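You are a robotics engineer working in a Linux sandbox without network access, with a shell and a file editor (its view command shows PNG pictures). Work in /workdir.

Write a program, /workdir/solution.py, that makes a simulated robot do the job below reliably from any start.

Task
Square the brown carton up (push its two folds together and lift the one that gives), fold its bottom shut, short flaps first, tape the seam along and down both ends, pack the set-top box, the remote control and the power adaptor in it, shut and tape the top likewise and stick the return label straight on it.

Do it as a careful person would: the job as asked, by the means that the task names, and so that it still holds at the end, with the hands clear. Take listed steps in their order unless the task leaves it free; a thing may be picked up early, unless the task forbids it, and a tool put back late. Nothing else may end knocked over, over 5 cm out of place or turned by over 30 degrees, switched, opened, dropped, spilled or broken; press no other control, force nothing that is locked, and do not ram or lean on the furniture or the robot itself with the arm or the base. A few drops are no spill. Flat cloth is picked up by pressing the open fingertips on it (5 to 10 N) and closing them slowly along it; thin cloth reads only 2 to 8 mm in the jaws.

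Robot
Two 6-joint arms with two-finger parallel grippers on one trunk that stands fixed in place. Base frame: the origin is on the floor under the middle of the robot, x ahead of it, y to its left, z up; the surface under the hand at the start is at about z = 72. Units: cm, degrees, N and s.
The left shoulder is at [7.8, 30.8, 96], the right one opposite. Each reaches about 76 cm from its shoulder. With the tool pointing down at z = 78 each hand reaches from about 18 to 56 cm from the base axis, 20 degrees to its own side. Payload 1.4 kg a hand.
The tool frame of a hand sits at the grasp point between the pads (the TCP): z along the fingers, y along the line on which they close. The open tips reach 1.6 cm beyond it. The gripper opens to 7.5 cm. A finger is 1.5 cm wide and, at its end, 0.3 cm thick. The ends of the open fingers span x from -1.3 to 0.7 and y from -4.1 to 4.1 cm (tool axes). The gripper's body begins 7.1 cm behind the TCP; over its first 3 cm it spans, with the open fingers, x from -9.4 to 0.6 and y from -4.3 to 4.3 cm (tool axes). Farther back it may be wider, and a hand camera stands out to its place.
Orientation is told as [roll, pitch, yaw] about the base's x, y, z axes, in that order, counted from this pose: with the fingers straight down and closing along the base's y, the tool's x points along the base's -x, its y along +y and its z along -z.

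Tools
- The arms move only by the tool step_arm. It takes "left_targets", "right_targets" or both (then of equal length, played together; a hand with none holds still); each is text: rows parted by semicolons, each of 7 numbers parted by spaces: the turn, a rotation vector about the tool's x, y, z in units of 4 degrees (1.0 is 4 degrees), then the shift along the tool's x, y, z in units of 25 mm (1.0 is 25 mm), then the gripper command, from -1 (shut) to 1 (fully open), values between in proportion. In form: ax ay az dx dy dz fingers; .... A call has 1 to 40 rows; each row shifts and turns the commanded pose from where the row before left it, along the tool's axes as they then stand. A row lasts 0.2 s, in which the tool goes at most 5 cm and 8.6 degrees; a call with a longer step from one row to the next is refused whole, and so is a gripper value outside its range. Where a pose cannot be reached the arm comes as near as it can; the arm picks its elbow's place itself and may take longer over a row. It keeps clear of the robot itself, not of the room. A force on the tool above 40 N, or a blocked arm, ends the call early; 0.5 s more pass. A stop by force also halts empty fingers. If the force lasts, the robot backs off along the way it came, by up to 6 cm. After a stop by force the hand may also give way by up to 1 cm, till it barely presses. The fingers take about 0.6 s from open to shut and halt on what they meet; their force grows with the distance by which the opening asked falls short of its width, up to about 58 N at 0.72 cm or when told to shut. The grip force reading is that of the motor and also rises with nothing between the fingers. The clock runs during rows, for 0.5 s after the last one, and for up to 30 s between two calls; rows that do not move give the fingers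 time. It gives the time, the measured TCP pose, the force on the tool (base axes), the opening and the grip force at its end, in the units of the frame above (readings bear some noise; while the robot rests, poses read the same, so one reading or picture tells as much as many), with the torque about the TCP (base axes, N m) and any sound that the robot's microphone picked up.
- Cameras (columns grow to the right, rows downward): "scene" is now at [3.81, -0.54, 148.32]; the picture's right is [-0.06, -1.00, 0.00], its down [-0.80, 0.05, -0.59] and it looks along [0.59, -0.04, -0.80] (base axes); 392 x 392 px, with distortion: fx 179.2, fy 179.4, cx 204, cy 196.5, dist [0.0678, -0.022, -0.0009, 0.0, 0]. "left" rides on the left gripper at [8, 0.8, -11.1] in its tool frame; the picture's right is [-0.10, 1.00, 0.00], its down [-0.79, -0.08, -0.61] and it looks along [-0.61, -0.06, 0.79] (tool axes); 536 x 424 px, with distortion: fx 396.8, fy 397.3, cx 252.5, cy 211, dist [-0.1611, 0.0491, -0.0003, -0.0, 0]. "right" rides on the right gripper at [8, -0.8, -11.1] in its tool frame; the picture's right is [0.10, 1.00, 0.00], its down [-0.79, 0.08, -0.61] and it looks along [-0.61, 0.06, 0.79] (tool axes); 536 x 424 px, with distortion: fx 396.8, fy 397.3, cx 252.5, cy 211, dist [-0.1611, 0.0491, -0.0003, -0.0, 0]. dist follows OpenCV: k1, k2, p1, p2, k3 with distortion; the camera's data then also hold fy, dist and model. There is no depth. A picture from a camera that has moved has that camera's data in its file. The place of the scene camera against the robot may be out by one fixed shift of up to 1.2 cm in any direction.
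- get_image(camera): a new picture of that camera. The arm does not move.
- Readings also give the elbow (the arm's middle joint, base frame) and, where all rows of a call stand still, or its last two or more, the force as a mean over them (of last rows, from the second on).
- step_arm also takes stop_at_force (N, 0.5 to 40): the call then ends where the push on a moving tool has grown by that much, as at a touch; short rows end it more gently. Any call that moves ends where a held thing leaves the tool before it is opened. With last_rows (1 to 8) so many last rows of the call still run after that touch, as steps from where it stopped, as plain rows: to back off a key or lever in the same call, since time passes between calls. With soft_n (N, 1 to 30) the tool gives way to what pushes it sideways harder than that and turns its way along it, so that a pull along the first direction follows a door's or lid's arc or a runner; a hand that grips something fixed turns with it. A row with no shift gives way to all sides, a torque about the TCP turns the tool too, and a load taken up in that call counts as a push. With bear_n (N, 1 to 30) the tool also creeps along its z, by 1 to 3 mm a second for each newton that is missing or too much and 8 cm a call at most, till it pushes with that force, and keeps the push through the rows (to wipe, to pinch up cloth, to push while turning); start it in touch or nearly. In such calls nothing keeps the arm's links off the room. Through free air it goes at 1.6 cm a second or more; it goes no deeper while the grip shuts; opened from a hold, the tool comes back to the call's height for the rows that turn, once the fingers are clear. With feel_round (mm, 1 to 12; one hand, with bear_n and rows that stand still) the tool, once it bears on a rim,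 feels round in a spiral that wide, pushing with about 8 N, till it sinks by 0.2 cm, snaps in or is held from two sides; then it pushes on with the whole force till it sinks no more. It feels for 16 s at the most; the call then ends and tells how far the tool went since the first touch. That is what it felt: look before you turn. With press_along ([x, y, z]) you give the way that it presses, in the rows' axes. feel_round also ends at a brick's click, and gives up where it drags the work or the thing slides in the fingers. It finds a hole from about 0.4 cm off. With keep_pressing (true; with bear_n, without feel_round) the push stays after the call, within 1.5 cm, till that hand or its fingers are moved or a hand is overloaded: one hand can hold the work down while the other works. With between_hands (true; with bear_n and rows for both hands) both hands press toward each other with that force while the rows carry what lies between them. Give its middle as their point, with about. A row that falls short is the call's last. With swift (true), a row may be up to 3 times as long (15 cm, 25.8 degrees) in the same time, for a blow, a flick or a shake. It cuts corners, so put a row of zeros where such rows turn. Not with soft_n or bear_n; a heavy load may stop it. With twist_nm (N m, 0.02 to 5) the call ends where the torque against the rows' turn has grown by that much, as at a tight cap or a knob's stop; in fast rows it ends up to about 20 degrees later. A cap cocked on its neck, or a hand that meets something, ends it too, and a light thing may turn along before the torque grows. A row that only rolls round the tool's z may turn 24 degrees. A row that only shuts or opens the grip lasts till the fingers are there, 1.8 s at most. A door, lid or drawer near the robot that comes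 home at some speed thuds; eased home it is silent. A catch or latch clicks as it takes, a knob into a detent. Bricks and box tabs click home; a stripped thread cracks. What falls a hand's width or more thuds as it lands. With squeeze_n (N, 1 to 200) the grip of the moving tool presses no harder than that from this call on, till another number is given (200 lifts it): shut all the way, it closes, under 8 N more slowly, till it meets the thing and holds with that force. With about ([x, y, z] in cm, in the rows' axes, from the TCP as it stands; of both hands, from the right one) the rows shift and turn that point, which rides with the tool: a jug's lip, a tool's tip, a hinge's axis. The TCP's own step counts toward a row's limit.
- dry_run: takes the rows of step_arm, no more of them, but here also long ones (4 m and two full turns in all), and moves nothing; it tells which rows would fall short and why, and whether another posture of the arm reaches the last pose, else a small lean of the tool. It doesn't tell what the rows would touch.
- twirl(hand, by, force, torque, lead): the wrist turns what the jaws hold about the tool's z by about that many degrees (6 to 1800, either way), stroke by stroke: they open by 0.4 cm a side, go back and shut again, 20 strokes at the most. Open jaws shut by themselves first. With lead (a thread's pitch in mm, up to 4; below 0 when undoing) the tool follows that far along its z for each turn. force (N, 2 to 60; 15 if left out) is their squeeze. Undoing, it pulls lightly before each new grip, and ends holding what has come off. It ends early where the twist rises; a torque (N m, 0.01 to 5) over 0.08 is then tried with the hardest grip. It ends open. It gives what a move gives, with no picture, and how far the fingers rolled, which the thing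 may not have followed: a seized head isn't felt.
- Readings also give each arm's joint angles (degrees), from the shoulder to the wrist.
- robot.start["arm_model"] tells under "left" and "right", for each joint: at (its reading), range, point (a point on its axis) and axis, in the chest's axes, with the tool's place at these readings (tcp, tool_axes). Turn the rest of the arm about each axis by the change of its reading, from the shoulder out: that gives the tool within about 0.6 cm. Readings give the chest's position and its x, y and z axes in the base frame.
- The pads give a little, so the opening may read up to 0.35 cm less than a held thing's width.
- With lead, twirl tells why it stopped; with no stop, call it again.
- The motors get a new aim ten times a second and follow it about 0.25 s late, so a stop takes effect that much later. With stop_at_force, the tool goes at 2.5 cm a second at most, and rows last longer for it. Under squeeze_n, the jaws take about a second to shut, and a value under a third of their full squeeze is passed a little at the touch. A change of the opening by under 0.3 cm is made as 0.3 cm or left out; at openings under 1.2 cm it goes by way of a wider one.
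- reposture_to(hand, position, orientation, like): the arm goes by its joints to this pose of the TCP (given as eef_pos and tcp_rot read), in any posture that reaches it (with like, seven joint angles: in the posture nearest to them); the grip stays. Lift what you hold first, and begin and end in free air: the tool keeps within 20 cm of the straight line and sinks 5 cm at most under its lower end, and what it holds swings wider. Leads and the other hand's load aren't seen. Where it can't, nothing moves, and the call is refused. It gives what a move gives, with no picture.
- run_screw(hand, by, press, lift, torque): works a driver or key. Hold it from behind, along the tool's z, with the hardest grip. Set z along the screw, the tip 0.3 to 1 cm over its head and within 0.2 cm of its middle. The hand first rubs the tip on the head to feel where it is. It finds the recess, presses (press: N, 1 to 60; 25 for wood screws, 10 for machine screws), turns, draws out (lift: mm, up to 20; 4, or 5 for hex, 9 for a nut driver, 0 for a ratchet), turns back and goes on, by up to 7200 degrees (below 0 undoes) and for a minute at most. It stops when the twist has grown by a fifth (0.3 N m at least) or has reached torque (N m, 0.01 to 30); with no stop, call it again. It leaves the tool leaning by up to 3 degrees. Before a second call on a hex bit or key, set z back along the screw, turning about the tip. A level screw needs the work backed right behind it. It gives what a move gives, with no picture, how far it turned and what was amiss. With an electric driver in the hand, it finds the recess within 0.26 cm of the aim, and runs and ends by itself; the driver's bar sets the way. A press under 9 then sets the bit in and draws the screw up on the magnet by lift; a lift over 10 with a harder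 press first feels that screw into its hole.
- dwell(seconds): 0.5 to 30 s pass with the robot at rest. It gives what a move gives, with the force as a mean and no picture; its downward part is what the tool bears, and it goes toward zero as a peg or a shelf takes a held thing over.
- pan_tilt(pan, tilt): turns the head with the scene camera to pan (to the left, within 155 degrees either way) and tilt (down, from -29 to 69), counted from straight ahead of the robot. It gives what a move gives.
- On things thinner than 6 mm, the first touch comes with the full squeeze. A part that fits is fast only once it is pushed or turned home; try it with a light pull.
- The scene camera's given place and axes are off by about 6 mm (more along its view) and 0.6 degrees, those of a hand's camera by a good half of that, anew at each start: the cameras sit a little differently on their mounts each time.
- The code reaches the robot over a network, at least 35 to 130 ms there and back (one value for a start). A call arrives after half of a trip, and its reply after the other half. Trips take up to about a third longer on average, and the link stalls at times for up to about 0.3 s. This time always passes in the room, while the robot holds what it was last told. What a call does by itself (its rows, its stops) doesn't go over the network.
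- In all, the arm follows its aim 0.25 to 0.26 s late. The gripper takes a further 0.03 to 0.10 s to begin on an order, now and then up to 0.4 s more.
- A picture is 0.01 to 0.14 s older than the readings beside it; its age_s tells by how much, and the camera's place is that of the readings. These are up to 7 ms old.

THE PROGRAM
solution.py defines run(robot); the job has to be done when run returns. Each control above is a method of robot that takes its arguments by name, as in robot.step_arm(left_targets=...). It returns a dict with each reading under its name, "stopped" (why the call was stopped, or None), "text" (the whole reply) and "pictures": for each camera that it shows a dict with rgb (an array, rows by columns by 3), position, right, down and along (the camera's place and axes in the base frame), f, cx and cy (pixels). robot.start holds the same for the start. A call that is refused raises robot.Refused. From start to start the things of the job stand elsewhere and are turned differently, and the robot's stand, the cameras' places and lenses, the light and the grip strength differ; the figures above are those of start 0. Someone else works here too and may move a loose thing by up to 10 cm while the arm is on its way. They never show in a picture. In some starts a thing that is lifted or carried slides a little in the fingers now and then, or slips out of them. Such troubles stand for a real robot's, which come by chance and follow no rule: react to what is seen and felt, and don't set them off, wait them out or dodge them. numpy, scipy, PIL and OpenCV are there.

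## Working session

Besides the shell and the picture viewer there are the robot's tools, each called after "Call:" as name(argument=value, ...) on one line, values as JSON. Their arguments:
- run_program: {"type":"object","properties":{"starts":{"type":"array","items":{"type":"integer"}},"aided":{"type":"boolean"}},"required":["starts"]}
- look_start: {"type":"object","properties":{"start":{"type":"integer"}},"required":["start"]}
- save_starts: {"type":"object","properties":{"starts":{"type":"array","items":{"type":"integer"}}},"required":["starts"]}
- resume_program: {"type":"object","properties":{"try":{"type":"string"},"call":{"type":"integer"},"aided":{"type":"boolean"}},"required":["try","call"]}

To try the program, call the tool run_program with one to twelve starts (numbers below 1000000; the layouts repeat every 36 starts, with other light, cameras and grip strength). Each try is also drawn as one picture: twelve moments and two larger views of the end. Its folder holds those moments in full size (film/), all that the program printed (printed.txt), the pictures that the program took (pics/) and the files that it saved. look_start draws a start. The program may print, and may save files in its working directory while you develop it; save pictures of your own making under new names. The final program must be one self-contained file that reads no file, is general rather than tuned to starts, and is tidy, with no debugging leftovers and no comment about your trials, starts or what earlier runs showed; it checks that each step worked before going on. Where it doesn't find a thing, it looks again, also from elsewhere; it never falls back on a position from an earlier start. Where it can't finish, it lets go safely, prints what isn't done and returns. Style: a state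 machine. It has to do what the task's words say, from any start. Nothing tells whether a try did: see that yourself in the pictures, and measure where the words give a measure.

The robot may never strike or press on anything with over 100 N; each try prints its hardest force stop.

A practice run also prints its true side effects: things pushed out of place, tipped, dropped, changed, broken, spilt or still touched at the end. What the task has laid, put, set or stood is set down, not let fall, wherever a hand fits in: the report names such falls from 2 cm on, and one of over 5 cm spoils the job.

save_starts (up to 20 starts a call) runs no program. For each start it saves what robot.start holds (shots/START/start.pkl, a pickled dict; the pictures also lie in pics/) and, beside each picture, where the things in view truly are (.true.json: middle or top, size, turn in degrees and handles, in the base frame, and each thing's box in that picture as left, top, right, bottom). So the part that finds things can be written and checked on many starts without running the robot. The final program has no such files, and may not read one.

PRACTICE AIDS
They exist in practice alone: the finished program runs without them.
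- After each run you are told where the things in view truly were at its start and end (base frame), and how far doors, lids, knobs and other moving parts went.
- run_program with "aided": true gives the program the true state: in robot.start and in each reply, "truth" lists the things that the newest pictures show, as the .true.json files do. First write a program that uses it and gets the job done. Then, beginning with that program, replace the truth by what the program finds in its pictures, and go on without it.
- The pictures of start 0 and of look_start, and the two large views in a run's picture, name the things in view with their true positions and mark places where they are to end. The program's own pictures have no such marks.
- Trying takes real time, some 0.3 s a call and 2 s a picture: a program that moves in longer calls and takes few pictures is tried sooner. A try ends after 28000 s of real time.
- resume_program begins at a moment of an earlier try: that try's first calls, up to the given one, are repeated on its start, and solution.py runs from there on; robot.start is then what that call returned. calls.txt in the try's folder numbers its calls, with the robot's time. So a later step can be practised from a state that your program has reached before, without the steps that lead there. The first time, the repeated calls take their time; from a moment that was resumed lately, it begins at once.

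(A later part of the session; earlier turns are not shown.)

Call:
run_program(starts=[373,379,380,381,387,388,393,394,362,366])

```text
start 373: the program ran to its end; ended at 1266 s after 767 calls; force stops 0; side effects: none; picture: runs/174_start373/film.png
truly, at the start (base frame, cm): set-top box middle [26.5, 10.0, 73.4], turned -70.0 degrees; brown carton inside top [33.4, -13.4, 79.8], turned -112.0 degrees; remote control middle [42.4, 15.8, 73.0], turned 12.0 degrees; power adaptor middle [44.0, 4.6, 73.5], turned -119.0 degrees; return label middle [53.3, 4.2, 79.5], turned -101.0 degrees; brown carton back bottom flap middle [23.6, -25.6, 73.1], turned to 0.0 degrees (shut 90.0, open 0.0); brown carton front bottom flap middle [29.3, -11.7, 72.2], turned to 0.0 degrees (shut 90.0, open 0.0); brown carton left bottom flap middle [31.0, -8.6, 72.8], turned to 0.0 degrees (shut 90.0, open 0.0); brown carton back wall middle [31.6, -28.8, 73.1], turned to 178.0 degrees (shut 90.0, open 0.0); brown carton left wall middle [38.6, -11.7, 72.8], turned to 2.0 degrees (shut 90.0, open 0.0); brown carton back top flap middle [39.6, -32.1, 73.1], turned to 0.0 degrees (shut 90.0, open 0.0); brown carton front top flap middle [45.3, -18.2, 72.2], turned to 0.0 degrees (shut 90.0, open 0.0); brown carton left top flap middle [46.3, -14.8, 72.8], turned to 0.0 degrees (shut 90.0, open 0.0); label feeder middle [56.5, 3.5, 75.7], turned -101.0 degrees; blue tape gun middle [44.0, -51.6, 74.9], turned 14.0 degrees
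truly, at the end (base frame, cm): return label middle [43.1, -22.5, 82.0], turned -139.0 degrees; blue tape gun middle [44.2, -51.5, 74.9], turned 14.0 degrees; brown carton back wall middle [40.5, -24.9, 77.0], turned to 92.5 degrees (shut 90.0, open 0.0); brown carton back top flap middle [43.4, -22.4, 81.8], turned to 90.2 degrees (shut 90.0, open 0.0); brown carton right wall middle [53.4, -28.2, 77.0], turned to 87.5 degrees (shut 90.0, open 0.0); brown carton left top flap middle [41.4, -14.0, 80.9], turned to 98.3 degrees (shut 90.0, open 0.0); brown carton front top flap middle [48.8, -16.9, 81.8], turned to 90.4 degrees (shut 90.0, open 0.0)
truly, parts that move: brown carton back bottom flap turns from 90 (shut) to 0 (open) degrees: 0 at the start, 0 to 90.4 on the way, 90.2 at the end; brown carton front bottom flap turns from 90 (shut) to 0 (open) degrees: 0 at the start, -0.2 to 90.5 on the way, 90 at the end; brown carton left bottom flap turns from 90 (shut) to 0 (open) degrees: 0 at the start, 0 to 158.5 on the way, 89.7 at the end; brown carton back wall turns from 90 (shut) to 0 (open) degrees: 178 at the start, 45 to 178 on the way, 92.5 at the end; brown carton left wall turns from 90 (shut) to 0 (open) degrees: 2 at the start, 2 to 135 on the way, 87.5 at the end; brown carton back top flap turns from 90 (shut) to 0 (open) degrees: 0 at the start, 0 to 90.5 on the way, 90.2 at the end; brown carton front top flap turns from 90 (shut) to 0 (open) degrees: 0 at the start, -3.9 to 90.5 on the way, 90.4 at the end; brown carton left top flap turns from 90 (shut) to 0 (open) degrees: 0 at the start, 0 to 161.6 on the way, 98.3 at the end
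0 s: survey
64 s: stow_gun
90 s: make_room
122 s: make_room
155 s: make_room
157 s: square
218 s: tumble
247 s: tumble
247 s: fetch_gun
273 s: fold_short
326 s: fold_long
411 s: tape
521 s: check_tape
539 s: tumble
566 s: tumble
594 s: tumble
594 s: pack
664 s: pack
734 s: pack
776 s: pack
779 s: fold_short
831 s: fold_long
973 s: tape
1092 s: check_tape
1112 s: peel
1139 s: stick
1168 s: press
1239 s: return_gun
The carton is packed, taped and labelled.

start 379: the program ran to its end; ended at 2030 s after 1255 calls; force stops 1, the hardest at 41 N; side effects: none; picture: runs/174_start379/film.png
truly, at the start (base frame, cm): brown carton middle [49.0, -18.7, 72.2], turned -90.0 degrees; set-top box middle [41.5, -0.7, 73.4], turned -4.0 degrees; brown carton inside top [44.8, -18.7, 79.8], turned -90.0 degrees; remote control middle [47.4, 8.5, 73.0], turned -18.0 degrees; power adaptor middle [53.1, -1.0, 73.5], turned -86.0 degrees; return label middle [63.8, 2.8, 79.5], turned -90.0 degrees; brown carton back bottom flap middle [40.4, -33.7, 73.1], turned to 0.0 degrees (shut 90.0, open 0.0); brown carton front bottom flap middle [40.4, -18.7, 72.2], turned to 0.0 degrees (shut 90.0, open 0.0); brown carton left bottom flap middle [40.8, -15.2, 72.8], turned to 0.0 degrees (shut 90.0, open 0.0); brown carton back wall middle [49.0, -33.7, 73.1], turned to 178.0 degrees (shut 90.0, open 0.0); brown carton left wall middle [49.0, -15.2, 72.8], turned to 2.0 degrees (shut 90.0, open 0.0); brown carton back top flap middle [57.6, -33.7, 73.1], turned to 0.0 degrees (shut 90.0, open 0.0); brown carton front top flap middle [57.6, -18.7, 72.2], turned to 0.0 degrees (shut 90.0, open 0.0); brown carton left top flap middle [57.2, -15.2, 72.8], turned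 to 0.0 degrees (shut 90.0, open 0.0); label feeder middle [67.1, 2.8, 75.7], turned -90.0 degrees
truly, at the end (base frame, cm): brown carton middle [53.4, -14.5, 77.0], turned -50.0 degrees; return label middle [45.1, -22.4, 82.0], turned -138.0 degrees; brown carton back wall middle [42.1, -25.0, 77.0], turned to 92.5 degrees (shut 90.0, open 0.0); brown carton back top flap middle [45.0, -22.5, 81.8], turned to 89.9 degrees (shut 90.0, open 0.0); blue tape gun middle [55.1, -56.6, 74.9], turned 7.0 degrees; brown carton right wall middle [55.0, -28.3, 77.0], turned to 87.5 degrees (shut 90.0, open 0.0); brown carton left top flap middle [43.1, -14.0, 81.4], turned to 91.0 degrees (shut 90.0, open 0.0); brown carton front top flap middle [50.5, -17.0, 81.8], turned to 90.2 degrees (shut 90.0, open 0.0)
truly, parts that move: brown carton back bottom flap turns from 90 (shut) to 0 (open) degrees: 0 at the start, 0 to 90.4 on the way, 90 at the end; brown carton front bottom flap turns from 90 (shut) to 0 (open) degrees: 0 at the start, 0 to 90.5 on the way, 90 at the end; brown carton left bottom flap turns from 90 (shut) to 0 (open) degrees: 0 at the start, 0 to 160.1 on the way, 89.7 at the end; brown carton back wall turns from 90 (shut) to 0 (open) degrees: 178 at the start, 45 to 178 on the way, 92.5 at the end; brown carton left wall turns from 90 (shut) to 0 (open) degrees: 2 at the start, 2 to 135 on the way, 87.5 at the end; brown carton back top flap turns from 90 (shut) to 0 (open) degrees: 0 at the start, -5.9 to 90.4 on the way, 89.9 at the end; brown carton front top flap turns from 90 (shut) to 0 (open) degrees: 0 at the start, -2.2 to 90.4 on the way, 90.2 at the end; brown carton left top flap turns from 90 (shut) to 0 (open) degrees: 0 at the start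, 0 to 150.8 on the way, 91 at the end
0 s: survey
64 s: stow_gun
94 s: make_room
138 s: make_room
178 s: make_room
208 s: make_room
210 s: square
272 s: tumble
303 s: tumble
303 s: fetch_gun
340 s: fold_short
392 s: fold_long
480 s: tape
600 s: check_tape
619 s: tumble
686 s: tumble
718 s: tumble
750 s: tumble
750 s: pack
796 s: pack
pack: a finger has come down on the remote control
832 s: pack
pack: a finger has come down on the remote control
865 s: pack
916 s: pack
pack: a finger has come down on the power adaptor
948 s: pack
1026 s: pack
1030 s: fold_short
1086 s: fold_long
1232 s: tape
1390 s: check_tape
the tape does not run all along the seam
1409 s: tape
1526 s: check_tape
the tape does not run all along the seam
1544 s: tape
1664 s: check_tape
the tape does not run all along the seam
1682 s: tape
1800 s: check_tape
1818 s: peel
1848 s: stick
1865 s: peel
1892 s: stick
1924 s: press
1999 s: return_gun
The carton is packed, taped and labelled.

start 380: the program ran to its end; ended at 1146 s after 764 calls; force stops 0; side effects: none; picture: runs/174_start380/film.png
truly, at the start (base frame, cm): brown carton middle [54.0, -18.7, 72.2], turned -90.0 degrees; set-top box middle [46.5, -0.7, 73.4], turned -4.0 degrees; brown carton inside top [49.8, -18.7, 79.8], turned -90.0 degrees; remote control middle [54.5, 8.3, 73.0], turned 3.0 degrees; power adaptor middle [55.8, -2.2, 73.5], turned -91.0 degrees; return label middle [68.8, 2.8, 79.5], turned -90.0 degrees; brown carton front bottom flap middle [45.4, -18.7, 72.2], turned to 0.0 degrees (shut 90.0, open 0.0); brown carton left bottom flap middle [45.8, -15.2, 72.8], turned to 0.0 degrees (shut 90.0, open 0.0); brown carton back bottom flap middle [45.4, -33.7, 73.1], turned to 0.0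 degrees (shut 90.0, open 0.0); brown carton left wall middle [54.0, -15.2, 72.8], turned to 2.0 degrees (shut 90.0, open 0.0); brown carton back wall middle [54.0, -33.7, 73.1], turned to 178.0 degrees (shut 90.0, open 0.0); brown carton left top flap middle [62.2, -15.2, 72.8], turned to 0.0 degrees (shut 90.0, open 0.0); brown carton front top flap middle [62.6, -18.7, 72.2], turned to 0.0 degrees (shut 90.0, open 0.0); brown carton back top flap middle [62.6, -33.7, 73.1], turned to 0.0 degrees (shut 90.0, open 0.0); label feeder middle [72.1, 2.8, 75.7], turned -90.0 degrees
truly, at the end (base frame, cm): brown carton middle [50.3, -15.3, 77.0], turned -99.0 degrees; remote control middle [47.1, -15.6, 73.7], turned -99.0 degrees; power adaptor middle [41.6, -13.7, 77.0], turned -9.0 degrees; return label middle [68.8, 2.8, 79.5], turned -90.0 degrees; brown carton right top flap middle [40.9, -25.4, 85.2], turned to 1.3 degrees (shut 90.0, open 0.0); brown carton right wall middle [40.8, -25.5, 77.0], turned to 87.4 degrees (shut 90.0, open 0.0); blue tape gun middle [49.8, -63.7, 74.9], turned -108.0 degrees; brown carton back top flap middle [35.5, -13.6, 85.6], turned to 6.6 degrees (shut 90.0, open 0.0); brown carton right bottom flap middle [41.3, -21.7, 72.5], turned to 89.7 degrees (shut 90.0, open 0.0); brown carton back wall middle [35.0, -13.5, 77.0], turned to 92.6 degrees (shut 90.0, open 0.0)
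truly, parts that move: brown carton front bottom flap turns from 90 (shut) to 0 (open) degrees: 0 at the start, 0 to 90.5 on the way, 90.2 at the end; brown carton left bottom flap turns from 90 (shut) to 0 (open) degrees: 0 at the start, 0 to 155.7 on the way, 89.7 at the end; brown carton back bottom flap turns from 90 (shut) to 0 (open) degrees: 0 at the start, 0 to 90.5 on the way, 90.2 at the end; brown carton left wall turns from 90 (shut) to 0 (open) degrees: 2 at the start, 2 to 135 on the way, 87.4 at the end; brown carton back wall turns from 90 (shut) to 0 (open) degrees: 178 at the start, 45 to 178 on the way, 92.6 at the end; brown carton left top flap turns from 90 (shut) to 0 (open) degrees: 0 at the start, -0.2 to 2.6 on the way, 1.3 at the end; brown carton front top flap turns from 90 (shut) to 0 (open) degrees: 0 at the start, -3.2 to 3.4 on the way, 0.3 at the end; brown carton back top flap turns from 90 (shut) to 0 (open) degrees: 0 at the start, -0.2 to 18.7 on the way, 6.6 at the end
0 s: survey
59 s: stow_gun
stow_gun: an arm was stopped
86 s: stow_gun
113 s: make_room
143 s: make_room
make_room: an arm was stopped on its way
176 s: make_room
220 s: make_room
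make_room: an arm was stopped
252 s: make_room
286 s: make_room
313 s: make_room
340 s: make_room
342 s: square
403 s: tumble
428 s: tumble
428 s: fetch_gun
463 s: fold_short
514 s: fold_long
595 s: tape
704 s: check_tape
721 s: tumble
780 s: tumble
806 s: tumble
806 s: pack
851 s: pack
925 s: pack
963 s: pack
966 s: fold_short
989 s: fold_short
1012 s: fold_short
1034 s: fold_short
1056 s: fold_short
1079 s: fold_short
1101 s: fold_short
1122 s: fold_short
Not done: shut and tape its top, stick the label on, put the tape gun back

start 381: the program ran to its end; ended at 787 s after 487 calls; force stops 1, the hardest at 40 N; side effects: none; picture: runs/174_start381/film.png
truly, at the start (base frame, cm): set-top box middle [44.8, -0.1, 73.4], turned -6.0 degrees; brown carton inside top [48.0, -22.2, 79.8], turned -73.0 degrees; remote control middle [44.2, 10.3, 73.0], turned -160.0 degrees; power adaptor middle [57.4, 0.1, 73.5], turned -74.0 degrees; return label middle [65.2, 0.2, 79.5], turned -93.0 degrees; brown carton left bottom flap middle [43.2, -20.0, 72.8], turned to 0.0 degrees (shut 90.0, open 0.0); brown carton front bottom flap middle [43.8, -23.5, 72.2], turned to 0.0 degrees (shut 90.0, open 0.0); brown carton left wall middle [51.1, -17.6, 72.8], turned to 2.0 degrees (shut 90.0, open 0.0); brown carton back bottom flap middle [48.1, -37.9, 73.1], turned to 0.0 degrees (shut 90.0, open 0.0); brown carton right bottom flap middle [49.5, -41.1, 72.4], turned to -0.0 degrees (shut 90.0, open 0.0); brown carton back wall middle [56.4, -35.4, 73.1], turned to 178.0 degrees (shut 90.0, open 0.0); brown carton left top flap middle [59.0, -15.3, 72.8], turned to 0.0 degrees (shut 90.0, open 0.0); brown carton front top flap middle [60.3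, -18.5, 72.2], turned to 0.0 degrees (shut 90.0, open 0.0); brown carton back top flap middle [64.7, -32.9, 73.1], turned to 0.0 degrees (shut 90.0, open 0.0)
truly, at the end (base frame, cm): brown carton middle [39.1, -20.9, 84.4], turned -47.0 degrees; set-top box middle [38.2, -58.1, 73.4], turned 13.0 degrees; remote control middle [44.2, 10.3, 73.0], turned -160.0 degrees; return label middle [65.2, 0.2, 79.5], turned -93.0 degrees; blue tape gun middle [52.8, -44.8, 74.8], turned -134.0 degrees; brown carton front bottom flap middle [41.4, -18.8, 91.5], turned to 53.2 degrees (shut 90.0, open 0.0); brown carton front top flap middle [39.1, -20.9, 75.8], turned to 0.2 degrees (shut 90.0, open 0.0); brown carton right bottom flap middle [50.1, -21.1, 88.6], turned to 94.0 degrees (shut 90.0, open 0.0); brown carton left bottom flap middle [39.7, -10.6, 88.3], turned to 98.1 degrees (shut 90.0, open 0.0); brown carton right top flap middle [52.6, -23.9, 76.2], turned to 0.9 degrees (shut 90.0, open 0.0)
truly, parts that move: brown carton left bottom flap turns from 90 (shut) to 0 (open) degrees: 0 at the start, 0 to 161.7 on the way, 98.1 at the end; brown carton front bottom flap turns from 90 (shut) to 0 (open) degrees: 0 at the start, -0.1 to 90.5 on the way, 53.2 at the end; brown carton left wall turns from 90 (shut) to 0 (open) degrees: 2 at the start, 2 to 135 on the way, 87.4 at the end; brown carton back bottom flap turns from 90 (shut) to 0 (open) degrees: 0 at the start, 0 to 90.4 on the way, 53.1 at the end; brown carton right bottom flap turns from 90 (shut) to 0 (open) degrees: -0 at the start, -0 to 154.9 on the way, 94 at the end; brown carton back wall turns from 90 (shut) to 0 (open) degrees: 178 at the start, 45 to 178 on the way, 92.6 at the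 end; brown carton left top flap turns from 90 (shut) to 0 (open) degrees: 0 at the start, 0 to 0 on the way, 0 at the end; brown carton front top flap turns from 90 (shut) to 0 (open) degrees: 0 at the start, -2.5 to 2 on the way, 0.2 at the end
0 s: survey
61 s: stow_gun
90 s: make_room
134 s: make_room
164 s: make_room
201 s: make_room
229 s: make_room
231 s: square
291 s: tumble
319 s: tumble
319 s: fetch_gun
351 s: fold_short
403 s: fold_long
490 s: tape
tape: an arm was stopped on its way
520 s: tape
tape: a finger has come down on the tape gun
630 s: tape
tape: a finger has come down on the tape gun
650 s: tape
tape: a finger has come down on the tape gun
667 s: tape
tape: the tape gun was missed
690 s: tape
tape: the tape gun has been moved
726 s: tape
tape: the tape gun is not to be seen
747 s: tape
tape: the tape gun is not to be seen
766 s: tape
tape: the tape gun is not to be seen
Not done: shut and tape its bottom, pack the set-top box, pack the remote control, pack the power adaptor, shut and tape its top, stick the label on, put the tape gun back

start 387: the program ran to its end; ended at 1467 s after 867 calls; force stops 0; side effects: none; picture: runs/174_start387/film.png
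truly, at the start (base frame, cm): brown carton middle [45.9, -11.4, 72.2], turned -69.0 degrees; set-top box middle [45.2, 11.5, 73.4], turned -2.0 degrees; brown carton inside top [42.0, -12.9, 79.8], turned -69.0 degrees; remote control middle [54.1, 19.7, 73.0], turned 178.0 degrees; power adaptor middle [68.7, -9.1, 73.5], turned -105.0 degrees; return label middle [67.3, 15.1, 79.5], turned -87.0 degrees; brown carton front bottom flap middle [37.8, -14.5, 72.2], turned to 0.0 degrees (shut 90.0, open 0.0); brown carton left bottom flap middle [36.9, -11.1, 72.8], turned to 0.0 degrees (shut 90.0, open 0.0); brown carton back bottom flap middle [43.2, -28.5, 73.1], turned to 0.0 degrees (shut 90.0, open 0.0); brown carton left wall middle [44.6, -8.1, 72.8], turned to 2.0 degrees (shut 90.0, open 0.0); brown carton back wall middle [51.3, -25.4, 73.1], turned to 178.0 degrees (shut 90.0, open 0.0); brown carton left top flap middle [52.3, -5.2, 72.8], turned to 0.0 degrees (shut 90.0, open 0.0); brown carton front top flap middle [53.9, -8.3, 72.2], turned to 0.0 degrees (shut 90.0, open 0.0); brown carton back top flap middle [59.3, -22.3, 73.1], turned to 0.0 degrees (shut 90.0, open 0.0); blue tape gun middle [57.3, -43.6, 74.9], turned 22.0 degrees; label feeder middle [70.6, 15.2, 75.7], turned -87.0 degrees
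truly, at the end (base frame, cm): return label middle [44.1, -18.2, 82.0], turned -131.0 degrees; brown carton back wall middle [41.1, -20.8, 77.0], turned to 92.4 degrees (shut 90.0, open 0.0); brown carton back top flap middle [43.6, -17.9, 81.8], turned to 90.0 degrees (shut 90.0, open 0.0); blue tape gun middle [57.6, -43.4, 74.9], turned 23.0 degrees
truly, parts that move: brown carton front bottom flap turns from 90 (shut) to 0 (open) degrees: 0 at the start, 0 to 90.5 on the way, 90 at the end; brown carton left bottom flap turns from 90 (shut) to 0 (open) degrees: 0 at the start, 0 to 157.7 on the way, 89.7 at the end; brown carton back bottom flap turns from 90 (shut) to 0 (open) degrees: 0 at the start, 0 to 90.4 on the way, 90 at the end; brown carton left wall turns from 90 (shut) to 0 (open) degrees: 2 at the start, 2 to 135 on the way, 87.6 at the end; brown carton back wall turns from 90 (shut) to 0 (open) degrees: 178 at the start, 45 to 178 on the way, 92.4 at the end; brown carton left top flap turns from 90 (shut) to 0 (open) degrees: 0 at the start, 0 to 150.7 on the way, 91.2 at the end; brown carton front top flap turns from 90 (shut) to 0 (open) degrees: 0 at the start, -0.8 to 90.4 on the way, 90.1 at the end; brown carton back top flap turns from 90 (shut) to 0 (open) degrees: 0 at the start, -1.2 to 90.4 on the way, 90 at the end
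0 s: survey
58 s: stow_gun
89 s: make_room
121 s: make_room
159 s: make_room
186 s: make_room
188 s: square
square: the fold does not give
224 s: square
279 s: tumble
308 s: tumble
332 s: tumble
332 s: fetch_gun
370 s: fold_short
423 s: fold_long
526 s: tape
637 s: check_tape
657 s: tumble
708 s: tumble
736 s: tumble
736 s: pack
pack: the set-top box has been moved
760 s: pack
831 s: pack
911 s: pack
946 s: pack
950 s: fold_short
1003 s: fold_long
1152 s: tape
1294 s: check_tape
1311 s: peel
1337 s: stick
1367 s: press
1440 s: return_gun
The carton is packed, taped and labelled.

start 388: the program ran to its end; ended at 275 s after 175 calls; force stops 0; side effects: none; picture: runs/174_start388/film.png
truly, at the start (base frame, cm): brown carton middle [37.8, -25.1, 72.2], turned -77.0 degrees; set-top box middle [34.1, 3.4, 73.4], turned -62.0 degrees; brown carton inside top [33.7, -26.0, 79.8], turned -77.0 degrees; remote control middle [48.4, 7.6, 73.0], turned 176.0 degrees; power adaptor middle [46.2, -0.8, 73.5], turned -65.0 degrees; return label middle [59.4, -6.5, 79.5], turned -73.0 degrees; brown carton left bottom flap middle [29.0, -23.5, 72.8], turned to 0.0 degrees (shut 90.0, open 0.0); brown carton front bottom flap middle [29.4, -27.0, 72.2], turned to 0.0 degrees (shut 90.0, open 0.0); brown carton left wall middle [37.0, -21.6, 72.8], turned to 2.0 degrees (shut 90.0, open 0.0); brown carton back bottom flap middle [32.7, -41.6, 73.1], turned to 0.0 degrees (shut 90.0, open 0.0); brown carton back wall middle [41.1, -39.7, 73.1], turned to 178.0 degrees (shut 90.0, open 0.0); brown carton left top flap middle [45.1, -19.8, 72.8], turned to 0.0 degrees (shut 90.0, open 0.0); brown carton front top flap middle [46.2, -23.2, 72.2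], turned to 0.0 degrees (shut 90.0, open 0.0); brown carton back top flap middle [49.6, -37.8, 73.1], turned to 0.0 degrees (shut 90.0, open 0.0); label feeder middle [62.6, -5.5, 75.7], turned -73.0 degrees
truly, at the end (base frame, cm): brown carton middle [34.1, -17.3, 84.4], turned -88.0 degrees; set-top box middle [34.1, 3.4, 73.4], turned -62.0 degrees; brown carton inside top [41.8, -17.0, 88.6], turned -88.0 degrees; remote control middle [48.4, 7.6, 73.0], turned 176.0 degrees; power adaptor middle [36.5, -65.1, 73.5], turned -56.0 degrees; return label middle [59.4, -6.5, 79.5], turned -73.0 degrees; brown carton right bottom flap middle [42.2, -29.1, 92.6], turned to 0.0 degrees (shut 90.0, open 0.0); brown carton right wall middle [42.2, -29.1, 84.4], turned to 82.5 degrees (shut 90.0, open 0.0); brown carton right top flap middle [42.2, -29.1, 76.2], turned to 0.0 degrees (shut 90.0, open 0.0); brown carton front bottom flap middle [34.1, -17.3, 93.0], turned to 0.1 degrees (shut 90.0, open 0.0); brown carton back bottom flap middle [49.4, -18.6, 93.0], turned to 0.0 degrees (shut 90.0, open 0.0); brown carton front top flap middle [34.1, -17.3, 75.8], turned to 0.0 degrees (shut 90.0, open 0.0); brown carton back wall middle [49.4, -18.6, 84.4], turned to 97.5 degrees (shut 90.0, open 0.0); brown carton back top flap middle [49.4, -18.6, 75.8], turned to 0.9 degrees (shut 90.0, open 0.0)
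truly, parts that move: brown carton left bottom flap turns from 90 (shut) to 0 (open) degrees: 0 at the start, 0 to 0 on the way, -0 at the end; brown carton front bottom flap turns from 90 (shut) to 0 (open) degrees: 0 at the start, 0 to 0.1 on the way, 0.1 at the end; brown carton left wall turns from 90 (shut) to 0 (open) degrees: 2 at the start, 2 to 135 on the way, 82.5 at the end; brown carton back bottom flap turns from 90 (shut) to 0 (open) degrees: 0 at the start, 0 to 0 on the way, 0 at the end; brown carton back wall turns from 90 (shut) to 0 (open) degrees: 178 at the start, 45 to 178 on the way, 97.5 at the end; brown carton left top flap turns from 90 (shut) to 0 (open) degrees: 0 at the start, 0 to 0 on the way, -0 at the end; brown carton front top flap turns from 90 (shut) to 0 (open) degrees: 0 at the start, 0 to 0.1 on the way, 0 at the end; brown carton back top flap turns from 90 (shut) to 0 (open) degrees: 0 at the start, 0 to 0.9 on the way, 0.9 at the end
0 s: survey
66 s: stow_gun
96 s: make_room
138 s: make_room
140 s: square
201 s: tumble
232 s: tumble
232 s: fetch_gun
fetch_gun: the tape gun is out of reach
237 s: fetch_gun
fetch_gun: the tape gun is out of reach
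242 s: fetch_gun
fetch_gun: the tape gun is out of reach
247 s: fetch_gun
fetch_gun: the tape gun is out of reach
252 s: fetch_gun
fetch_gun: the tape gun is out of reach
256 s: fetch_gun
fetch_gun: the tape gun is out of reach
261 s: fetch_gun
fetch_gun: the tape gun is out of reach
265 s: fetch_gun
fetch_gun: the tape gun is out of reach
270 s: fetch_gun
fetch_gun: the tape gun is out of reach
Not done: shut and tape its bottom, pack the set-top box, pack the remote control, pack the power adaptor, shut and tape its top, stick the label on, put the tape gun back

start 393: the program ran to its end; ended at 1502 s after 926 calls; force stops 0; side effects: none; picture: runs/174_start393/film.png
truly, at the start (base frame, cm): set-top box middle [31.7, 0.7, 73.4], turned -75.0 degrees; brown carton inside top [46.5, -20.1, 79.8], turned -111.0 degrees; remote control middle [45.2, 8.8, 73.0], turned -14.0 degrees; power adaptor middle [41.5, -2.4, 73.5], turned 123.0 degrees; return label middle [59.1, 3.1, 79.5], turned -72.0 degrees; brown carton back bottom flap middle [36.9, -32.4, 73.1], turned to 0.0 degrees (shut 90.0, open 0.0); brown carton back wall middle [45.0, -35.5, 73.1], turned to 178.0 degrees (shut 90.0, open 0.0); brown carton back top flap middle [53.0, -38.7, 73.1], turned to 0.0 degrees (shut 90.0, open 0.0); brown carton front bottom flap middle [42.4, -18.4, 72.2], turned to 0.0 degrees (shut 90.0, open 0.0); brown carton left bottom flap middle [44.1, -15.3, 72.8], turned to 0.0 degrees (shut 90.0, open 0.0); brown carton left wall middle [51.7, -18.3, 72.8], turned to 2.0 degrees (shut 90.0, open 0.0); brown carton front top flap middle [58.5, -24.7, 72.2], turned to 0.0 degrees (shut 90.0, open 0.0); brown carton left top flap middle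 [59.4, -21.3, 72.8], turned to 0.0 degrees (shut 90.0, open 0.0); blue tape gun middle [47.3, -57.2, 74.9], turned 5.0 degrees; carton leaflet middle [79.0, -31.0, 85.3], turned -98.0 degrees
truly, at the end (base frame, cm): brown carton middle [50.3, -11.4, 77.0], turned -44.0 degrees; return label middle [48.5, -15.2, 82.0], turned -134.0 degrees; blue tape gun middle [47.1, -57.2, 74.9], turned 5.0 degrees; brown carton back wall middle [40.2, -22.9, 77.0], turned to 92.5 degrees (shut 90.0, open 0.0); brown carton back top flap middle [42.8, -20.2, 81.8], turned to 89.7 degrees (shut 90.0, open 0.0); brown carton right wall middle [53.4, -24.8, 77.0], turned to 87.5 degrees (shut 90.0, open 0.0); brown carton left top flap middle [40.0, -11.9, 81.3], turned to 91.3 degrees (shut 90.0, open 0.0); brown carton front top flap middle [47.7, -14.1, 81.8], turned to 90.3 degrees (shut 90.0, open 0.0)
truly, parts that move: brown carton back bottom flap turns from 90 (shut) to 0 (open) degrees: 0 at the start, 0 to 90.9 on the way, 90 at the end; brown carton back wall turns from 90 (shut) to 0 (open) degrees: 178 at the start, 45 to 178 on the way, 92.5 at the end; brown carton back top flap turns from 90 (shut) to 0 (open) degrees: 0 at the start, -2.9 to 90.4 on the way, 89.7 at the end; brown carton front bottom flap turns from 90 (shut) to 0 (open) degrees: 0 at the start, 0 to 90.5 on the way, 90 at the end; brown carton left bottom flap turns from 90 (shut) to 0 (open) degrees: 0 at the start, 0 to 160.8 on the way, 89.7 at the end; brown carton left wall turns from 90 (shut) to 0 (open) degrees: 2 at the start, 2 to 135 on the way, 87.5 at the end; brown carton front top flap turns from 90 (shut) to 0 (open) degrees: 0 at the start, -3.4 to 90.4 on the way, 90.3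 at the end; brown carton left top flap turns from 90 (shut) to 0 (open) degrees: 0 at the start, 0 to 150.7 on the way, 91.3 at the end
0 s: survey
60 s: stow_gun
89 s: make_room
126 s: make_room
155 s: make_room
157 s: square
218 s: tumble
246 s: tumble
246 s: fetch_gun
275 s: fold_short
327 s: fold_long
a long flap does not go down
432 s: fold_long
486 s: tape
620 s: check_tape
the tape does not run all along the seam
639 s: tape
754 s: check_tape
772 s: tumble
835 s: tumble
864 s: tumble
894 s: tumble
894 s: pack
936 s: pack
987 s: pack
1024 s: pack
1027 s: fold_short
1080 s: fold_long
1178 s: tape
1320 s: check_tape
1340 s: peel
1365 s: stick
1402 s: press
1473 s: return_gun
The carton is packed, taped and labelled.

start 394: the program ran to its end; ended at 1335 s after 818 calls; force stops 0; side effects: none; picture: runs/174_start394/film.png
truly, at the start (base frame, cm): brown carton middle [39.0, -3.7, 72.2], turned -90.0 degrees; set-top box middle [32.2, 12.3, 73.4], turned -8.0 degrees; brown carton inside top [34.8, -3.7, 79.8], turned -90.0 degrees; remote control middle [31.4, 26.9, 73.0], turned 1.0 degrees; power adaptor middle [44.0, 12.6, 73.5], turned -22.0 degrees; return label middle [53.8, 17.8, 79.5], turned -90.0 degrees; label feeder middle [57.1, 17.8, 75.7], turned -90.0 degrees; brown carton left bottom flap middle [30.8, -0.2, 72.8], turned to 0.0 degrees (shut 90.0, open 0.0); brown carton front bottom flap middle [30.4, -3.7, 72.2], turned to 0.0 degrees (shut 90.0, open 0.0); brown carton back bottom flap middle [30.4, -18.7, 73.1], turned to 0.0 degrees (shut 90.0, open 0.0); brown carton left wall middle [39.0, -0.2, 72.8], turned to 2.0 degrees (shut 90.0, open 0.0); brown carton back wall middle [39.0, -18.7, 73.1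], turned to 178.0 degrees (shut 90.0, open 0.0); brown carton left top flap middle [47.2, -0.2, 72.8], turned to 0.0 degrees (shut 90.0, open 0.0); brown carton front top flap middle [47.6, -3.7, 72.2], turned to 0.0 degrees (shut 90.0, open 0.0); brown carton back top flap middle [47.6, -18.7, 73.1], turned to 0.0 degrees (shut 90.0, open 0.0)
truly, at the end (base frame, cm): return label middle [43.9, -20.0, 82.0], turned -136.0 degrees; blue tape gun middle [43.5, -41.9, 74.9], turned 8.0 degrees; brown carton back wall middle [41.0, -22.6, 77.0], turned to 92.5 degrees (shut 90.0, open 0.0); brown carton back top flap middle [43.7, -20.0, 81.8], turned to 90.0 degrees (shut 90.0, open 0.0); brown carton right wall middle [54.0, -25.1, 77.0], turned to 87.5 degrees (shut 90.0, open 0.0)
truly, parts that move: brown carton left bottom flap turns from 90 (shut) to 0 (open) degrees: 0 at the start, 0 to 161.5 on the way, 89.7 at the end; brown carton front bottom flap turns from 90 (shut) to 0 (open) degrees: 0 at the start, 0 to 90.5 on the way, 90 at the end; brown carton back bottom flap turns from 90 (shut) to 0 (open) degrees: 0 at the start, 0 to 90.4 on the way, 90 at the end; brown carton left wall turns from 90 (shut) to 0 (open) degrees: 2 at the start, 2 to 135 on the way, 87.5 at the end; brown carton back wall turns from 90 (shut) to 0 (open) degrees: 178 at the start, 45 to 178 on the way, 92.5 at the end; brown carton left top flap turns from 90 (shut) to 0 (open) degrees: 0 at the start, 0 to 166.1 on the way, 101.1 at the end; brown carton front top flap turns from 90 (shut) to 0 (open) degrees: 0 at the start, -3.5 to 90.6 on the way, 90.5 at the end; brown carton back top flap turns from 90 (shut) to 0 (open) degrees: 0 at the start, -0.3 to 90.4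 on the way, 90 at the end
0 s: survey
64 s: stow_gun
92 s: make_room
123 s: make_room
125 s: square
185 s: tumble
211 s: tumble
211 s: fetch_gun
246 s: fold_short
297 s: fold_long
384 s: tape
496 s: check_tape
514 s: tumble
540 s: tumble
567 s: tumble
567 s: pack
611 s: pack
679 s: pack
pack: an arm was stopped on its way
739 s: pack
pack: an arm was stopped
769 s: pack
841 s: pack
845 s: fold_short
896 s: fold_long
1019 s: tape
1163 s: check_tape
1182 s: peel
1207 s: stick
1237 s: press
1309 s: return_gun
The carton is packed, taped and labelled.

start 362: the program ran to its end; ended at 1193 s after 725 calls; force stops 1, the hardest at 40 N; side effects: none; picture: runs/174_start362/film.png
truly, at the start (base frame, cm): brown carton middle [40.1, -13.4, 72.2], turned -89.0 degrees; set-top box middle [27.1, 12.0, 73.4], turned 79.0 degrees; brown carton inside top [35.9, -13.5, 79.8], turned -89.0 degrees; remote control middle [44.3, 14.0, 73.0], turned -1.0 degrees; power adaptor middle [38.8, 6.1, 73.5], turned -13.0 degrees; return label middle [58.0, 9.2, 79.5], turned -99.0 degrees; brown carton front bottom flap middle [31.4, -13.6, 72.2], turned to 0.0 degrees (shut 90.0, open 0.0); brown carton left bottom flap middle [31.8, -10.1, 72.8], turned to 0.0 degrees (shut 90.0, open 0.0); brown carton left wall middle [40.0, -9.9, 72.8], turned to 2.0 degrees (shut 90.0, open 0.0); brown carton back bottom flap middle [31.7, -28.6, 73.1], turned to 0.0 degrees (shut 90.0, open 0.0); brown carton back wall middle [40.3, -28.4, 73.1], turned to 178.0 degrees (shut 90.0, open 0.0); brown carton front top flap middle [48.7, -13.3, 72.2], turned to 0.0 degrees (shut 90.0, open 0.0); brown carton left top flap middle [48.3, -9.8, 72.8], turned to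 0.0 degrees (shut 90.0, open 0.0); brown carton back top flap middle [48.9, -28.3, 73.1], turned to 0.0 degrees (shut 90.0, open 0.0); blue tape gun middle [44.7, -49.7, 74.9], turned 7.0 degrees; label feeder middle [61.3, 8.6, 75.7], turned -99.0 degrees
truly, at the end (base frame, cm): return label middle [44.0, -19.4, 82.0], turned -135.0 degrees; blue tape gun middle [44.8, -49.8, 74.9], turned 5.0 degrees; brown carton back wall middle [40.7, -21.8, 77.0], turned to 92.5 degrees (shut 90.0, open 0.0); brown carton back top flap middle [43.5, -19.1, 81.8], turned to 90.1 degrees (shut 90.0, open 0.0); brown carton right wall middle [53.8, -24.2, 77.0], turned to 87.5 degrees (shut 90.0, open 0.0); brown carton left top flap middle [41.0, -10.8, 80.9], turned to 98.2 degrees (shut 90.0, open 0.0)
truly, parts that move: brown carton front bottom flap turns from 90 (shut) to 0 (open) degrees: 0 at the start, 0 to 90.6 on the way, 90 at the end; brown carton left bottom flap turns from 90 (shut) to 0 (open) degrees: 0 at the start, 0 to 168.3 on the way, 89.8 at the end; brown carton left wall turns from 90 (shut) to 0 (open) degrees: 2 at the start, 2 to 135 on the way, 87.5 at the end; brown carton back bottom flap turns from 90 (shut) to 0 (open) degrees: 0 at the start, 0 to 90.8 on the way, 90.1 at the end; brown carton back wall turns from 90 (shut) to 0 (open) degrees: 178 at the start, 45 to 178 on the way, 92.5 at the end; brown carton front top flap turns from 90 (shut) to 0 (open) degrees: 0 at the start, -1.5 to 90.5 on the way, 90.3 at the end; brown carton left top flap turns from 90 (shut) to 0 (open) degrees: 0 at the start, 0 to 161.5 on the way, 98.2 at the end; brown carton back top flap turns from 90 (shut) to 0 (open) degrees: 0 at the start, -3.1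 to 90.4 on the way, 90.1 at the end
0 s: survey
63 s: stow_gun
91 s: make_room
120 s: make_room
122 s: square
184 s: tumble
210 s: tumble
210 s: fetch_gun
239 s: fold_short
290 s: fold_long
375 s: tape
486 s: check_tape
503 s: tumble
558 s: tumble
584 s: tumble
584 s: pack
626 s: pack
697 s: pack
738 s: pack
742 s: fold_short
794 s: fold_long
912 s: tape
1022 s: check_tape
1041 s: peel
1066 s: stick
1096 s: press
1166 s: return_gun
The carton is packed, taped and labelled.

start 366: the program ran to its end; ended at 1006 s after 670 calls; force stops 0; side effects: none; picture: runs/174_start366/film.png
truly, at the start (base frame, cm): brown carton middle [44.0, -8.7, 72.2], turned -90.0 degrees; set-top box middle [44.8, 8.5, 73.4], turned 93.0 degrees; brown carton inside top [39.8, -8.7, 79.8], turned -90.0 degrees; remote control middle [44.5, 18.3, 73.0], turned 3.0 degrees; power adaptor middle [61.4, -0.2, 73.5], turned -126.0 degrees; return label middle [58.8, 12.8, 79.5], turned -90.0 degrees; brown carton front bottom flap middle [35.4, -8.7, 72.2], turned to 0.0 degrees (shut 90.0, open 0.0); brown carton left bottom flap middle [35.8, -5.2, 72.8], turned to 0.0 degrees (shut 90.0, open 0.0); brown carton back bottom flap middle [35.4, -23.7, 73.1], turned to 0.0 degrees (shut 90.0, open 0.0); brown carton left wall middle [44.0, -5.2, 72.8], turned to 2.0 degrees (shut 90.0, open 0.0); brown carton back wall middle [44.0, -23.7, 73.1], turned to 178.0 degrees (shut 90.0, open 0.0); brown carton left top flap middle [52.2, -5.2, 72.8], turned to 0.0 degrees (shut 90.0, open 0.0); brown carton front top flap middle [52.6, -8.7, 72.2], turned to 0.0 degrees (shut 90.0, open 0.0); label feeder middle [62.1, 12.8, 75.7], turned -90.0 degrees; brown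 carton back top flap middle [52.6, -23.7, 73.1], turned to 0.0 degrees (shut 90.0, open 0.0); blue tape gun middle [48.4, -46.8, 74.9], turned 10.0 degrees
truly, at the end (base frame, cm): brown carton middle [51.9, -14.6, 77.0], turned -92.0 degrees; remote control middle [47.7, -11.9, 73.7], turned 86.0 degrees; return label middle [58.8, 12.8, 79.5], turned -90.0 degrees; blue tape gun middle [39.1, -55.2, 74.9], turned 15.0 degrees; brown carton right top flap middle [43.8, -25.5, 85.2], turned to 1.3 degrees (shut 90.0, open 0.0); brown carton right wall middle [43.8, -25.6, 77.0], turned to 89.4 degrees (shut 90.0, open 0.0); brown carton back top flap middle [36.9, -14.2, 85.6], turned to 6.1 degrees (shut 90.0, open 0.0); brown carton right bottom flap middle [43.9, -21.8, 72.5], turned to 89.8 degrees (shut 90.0, open 0.0); brown carton back wall middle [36.5, -14.2, 77.0], turned to 90.6 degrees (shut 90.0, open 0.0)
truly, parts that move: brown carton front bottom flap turns from 90 (shut) to 0 (open) degrees: 0 at the start, 0 to 90.9 on the way, 90.1 at the end; brown carton left bottom flap turns from 90 (shut) to 0 (open) degrees: 0 at the start, 0 to 164.3 on the way, 89.8 at the end; brown carton back bottom flap turns from 90 (shut) to 0 (open) degrees: 0 at the start, 0 to 90.8 on the way, 90.4 at the end; brown carton left wall turns from 90 (shut) to 0 (open) degrees: 2 at the start, 2 to 135 on the way, 89.4 at the end; brown carton back wall turns from 90 (shut) to 0 (open) degrees: 178 at the start, 45 to 178 on the way, 90.6 at the end; brown carton left top flap turns from 90 (shut) to 0 (open) degrees: 0 at the start, 0 to 2.4 on the way, 1.3 at the end; brown carton front top flap turns from 90 (shut) to 0 (open) degrees: 0 at the start,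 -2.8 to 4 on the way, 0.4 at the end; brown carton back top flap turns from 90 (shut) to 0 (open) degrees: 0 at the start, 0 to 18.6 on the way, 6.1 at the end
0 s: survey
64 s: stow_gun
94 s: make_room
135 s: make_room
163 s: make_room
165 s: square
227 s: tumble
256 s: tumble
256 s: fetch_gun
287 s: fold_short
340 s: fold_long
424 s: tape
538 s: check_tape
556 s: tumble
583 s: tumble
611 s: tumble
611 s: pack
688 s: pack
769 s: pack
808 s: pack
811 s: fold_short
836 s: fold_short
859 s: fold_short
884 s: fold_short
909 s: fold_short
933 s: fold_short
957 s: fold_short
981 s: fold_short
Not done: shut and tape its top, stick the label on, put the tape gun back
```

```bash
cd /workdir && python - <<'EOF'
from PIL import Image
import glob
def pics(run, lo, hi, cam='scene'):
    return [p for p in sorted(glob.glob(f'runs/{run}/pics/*{cam}.png'))]
a=pics('174_start388',0,0); b=pics('174_start381',0,0)
print([x.split('/')[-1] for x in a[-14:]]); print([x.split('/')[-1] for x in sorted(glob.glob('runs/174_start381/pics/*.png'))[-62:]])
EOF
grep -n "" runs/174_start381/calls.txt | sed -n 325,375p | cut -d: -f2 | tr '\n' ';'; grep -n "def plan_relay" -A32 src/plans.py; grep -n "def grasp_room" -A12 src/plans.py; grep -n "def frames" -A16 src/plans.py | head -24; grep -n "def postures" -A8 src/*.py; ls runs/174_start381/film
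```

```text
['134_scene.png', '135_scene.png', '141_scene.png', '151_scene.png', '152_scene.png', '154_scene.png', '159_scene.png', '164_scene.png', '169_scene.png', '174_scene.png', '179_scene.png', '184_scene.png', '189_scene.png', '194_scene.png']
['279_left.png', '280_right.png', '290_scene.png', '293_scene.png', '294_left.png', '295_right.png', '326_scene.png', '327_scene.png', '333_scene.png', '334_right.png', '336_scene.png', '337_right.png', '347_scene.png', '349_scene.png', '351_left.png', '353_left.png', '356_right.png', '360_scene.png', '361_left.png', '362_right.png', '370_scene.png', '376_scene.png', '377_right.png', '382_scene.png', '383_right.png', '397_scene.png', '399_scene.png', '402_right.png', '404_right.png', '409_scene.png', '410_right.png', '413_scene.png', '414_right.png', '420_scene.png', '425_scene.png', '426_right.png', '430_scene.png', '431_right.png', '437_scene.png', '442_scene.png', '443_right.png', '445_scene.png', '446_right.png', '452_scene.png', '458_scene.png', '459_right.png', '462_scene.png', '463_right.png', '472_scene.png', '474_scene.png', '476_left.png', '482_scene.png', '483_right.png', '487_scene.png', '493_scene.png', '494_right.png', '498_scene.png', '502_scene.png', '503_right.png', '507_scene.png', '513_scene.png', '514_right.png']
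325 538.5 s step_arm;326 538.6 s get_image;327 545.2 s step_arm;328 546.0 s step_arm;329 546.8 s step_arm;330 546.9 s get_image;331 547.0 s get_image;332 547.1 s get_image;333 548.3 s step_arm;334 549.1 s step_arm;335 551.1 s step_arm;336 552.3 s step_arm;337 553.9 s step_arm;338 555.7 s step_arm;339 560.8 s step_arm;340 560.9 s get_image;341 564.4 s step_arm;342 568.0 s step_arm;343 568.8 s step_arm;344 569.6 s step_arm;345 570.5 s step_arm;346 570.6 s get_image;347 570.7 s get_image;348 572.0 s step_arm;349 572.9 s step_arm;350 573.7 s step_arm;351 574.5 s step_arm;352 574.5 s get_image;353 574.6 s get_image;354 575.8 s step_arm;355 577.0 s step_arm;356 578.6 s step_arm;357 580.4 s step_arm;358 585.0 s step_arm;359 586.3 s step_arm;360 587.1 s step_arm;361 587.9 s step_arm;362 588.6 s step_arm;363 590.0 s step_arm;364 591.4 s step_arm;365 592.8 s step_arm;366 596.9 s step_arm;367 597.0 s get_image;368 598.3 s step_arm;369 598.4 s get_image;370 600.3 s step_arm;371 604.7 s step_arm;372 604.8 s get_image;373 610.3 s step_arm;374 610.4 s get_image;375 611.9 s step_arm;169:    def plan_relay(self, thing, wanted, ideal):
170-        """A grasp that reaches a thing, and a place from which one of the wanted grasps can then take it."""
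171-        firsts = self.pinches(thing)
172-
173-        def cost(place):
174-            return norm((place.at - ideal) * (0.5, 1, 0)) + abs(wrap(place.yaw - thing.yaw)) / 8
175-
176-        def best_grasp(grasps, place, enough, more=()):
177-            return best_of(grasps, lambda grasp: [self.grasp_room(grasp, thing, place, more)], enough)
178-
179-        def spares(place):
180-            yield min(max(grasp.reach - norm(level(place.at - shoulder(grasp.hand))) for grasp in grasps) for grasps in (firsts, wanted))
181-            yield 0.3 * self.space(thing, place)
182-            yield best_grasp(wanted, place, 1.2, self.reserved)[1]
183-            yield 2 * best_grasp(firsts, place, 0.6)[1]
184-
185-        if not firsts or not wanted:
186-            return None
187-        xs = np.arange(max(26, self.table.front + 4.5), 70, 3)
188-        place, _ = best_of(self.places(thing, xs, np.arange(-72, 12, 2), range(-180, 180, 15), cost, 1), spares, 1.2, 0.3)
189-        return place and (best_grasp(firsts, place, 0.6)[0], place)
190-
191-    def plan_nudge(self, item):
192-        """The nearest place where an item could be pinched, and the hand that can push it there."""
193-        grasps = [Grasp(hand, *hold) for hold in item.holds() for hand in SIDE if abs(hold[1][2, 1]) < 0.05]
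194-
195-        def spares(option):
196-            place, hand = option
197-            yield max(self.grasp_room(grasp, item, place) for grasp in grasps)
198-            yield 0.5 + min(self.space(item, item.towards(place, share)) + 2 * (share < 0.3) for share in np.linspace(0.1, 1, 10))
199-            yield self.plan_drag(item, *nudge(item, place, hand))[1]
200-
201-        hands = [hand for hand in SIDE if norm(level(item.at - shoulder(hand))) < 76]
155:    def grasp_room(self, grasp, thing, place, more=()):
156-        """The room for a hand that takes a thing at a place, or leaves it there."""
157-        blocks, gap = [*self.obstacles(thing)[1:], *more], grasp.gap
158-        spare = room(grasp.hand, grasp.aim(place, gap), blocks, [TABLE_TOP] * (thing is self.gun))
159-        return spare if spare < 0 else min(spare, room(grasp.hand, grasp.hover(place, gap), blocks))
160-
161-    def pinches(self, thing):
162-        """The grasps that reach a thing where it lies; tight ones only for want of others."""
163-        for holds in (thing.holds(), thing.tight_holds()):
164-            grasps = [grasp for grasp in (Grasp(hand, *hold) for hold in holds for hand in thing.hands) if self.grasp_room(grasp, thing, thing) > 0.3]
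165-            if grasps:
166-                break
167-        return grasps
11:    def frames(self, options, trials, blocks, enough=1.2, girth=0.0):
12-        """For each hand the first tool frame with enough room, else the best.
13-
14-        trials(hand, R) lists the aims of a move, each with the blocks that the fingertips touch then; girth keeps the arms farther apart."""
15-        chosen, stands, least = {}, itertools.repeat(None), np.inf
16-        for hand, frames in options.items():
17-            chosen[hand], spare = best_of(frames, lambda R: (room(hand, aim, blocks, touched, other=other)
18-                                                             for (aim, touched), other in zip(trials(hand, R), stands)), enough)
19-            stands, least = [arm_balls(hand, aim) + (0, 0, 0, girth) for aim, _ in trials(hand, chosen[hand])], min(least, spare)
20-        return chosen, least
21-
22-    def space(self, thing, place):
23-        """How far a thing would stay from the others at a place."""
24-        return clearance(place.balls(), [STAND, *self.reserved, *self.others(thing)])
25-
26-    def places(self, thing, xs, ys, yaws, cost, gap, real=None):
27-        """The free ones of some places for a thing, the cheapest first."""
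--
92:        def frames(hand, k):
93-            hinge, out, _ = carton.hinge(k)
94-            if k < 2:
95-                return [axes(leaning(out, lean, -carton.away, pitch), -carton.away) for pitch in (19, 15, 24, 29) for lean in (9, 5, 14)]
96-            return [R for R in postures(hand, hinge, range(20, 70, 7), (0, 30, -30, 60, -60, 90, -90)) if -0.85 < R[:, 2] @ out / -R[2, 2] < -0.3]
97-
src/body.py:63:def postures(hand, point, tilts=range(0, 76, 8), rolls=(0, 45, -45, 90, -90)):
src/body.py-64-    """Tool frames for a hand at a point: every lean of the fingers, with a few rolls about them."""
src/body.py-65-    back = unit(level(shoulder(hand) - point))
src/body.py-66-    upright = axes(-Z, back)
src/body.py-67-    for tilt in tilts:
src/body.py-68-        for way in np.arange(0, 360, max(12, 500 / (tilt + 1))):
src/body.py-69-            leaning = turn(turn(Z, way) @ np.cross(Z, back), tilt) @ upright
src/body.py-70-            for roll in rolls:
src/body.py-71-                yield leaning @ turn(Z, roll)
00_0s.png
01_111s.png
02_202s.png
03_319s.png
04_459s.png
05_547s.png
06_597s.png
07_640s.png
08_678s.png
09_741s.png
10_760s.png
11_787s.png
```

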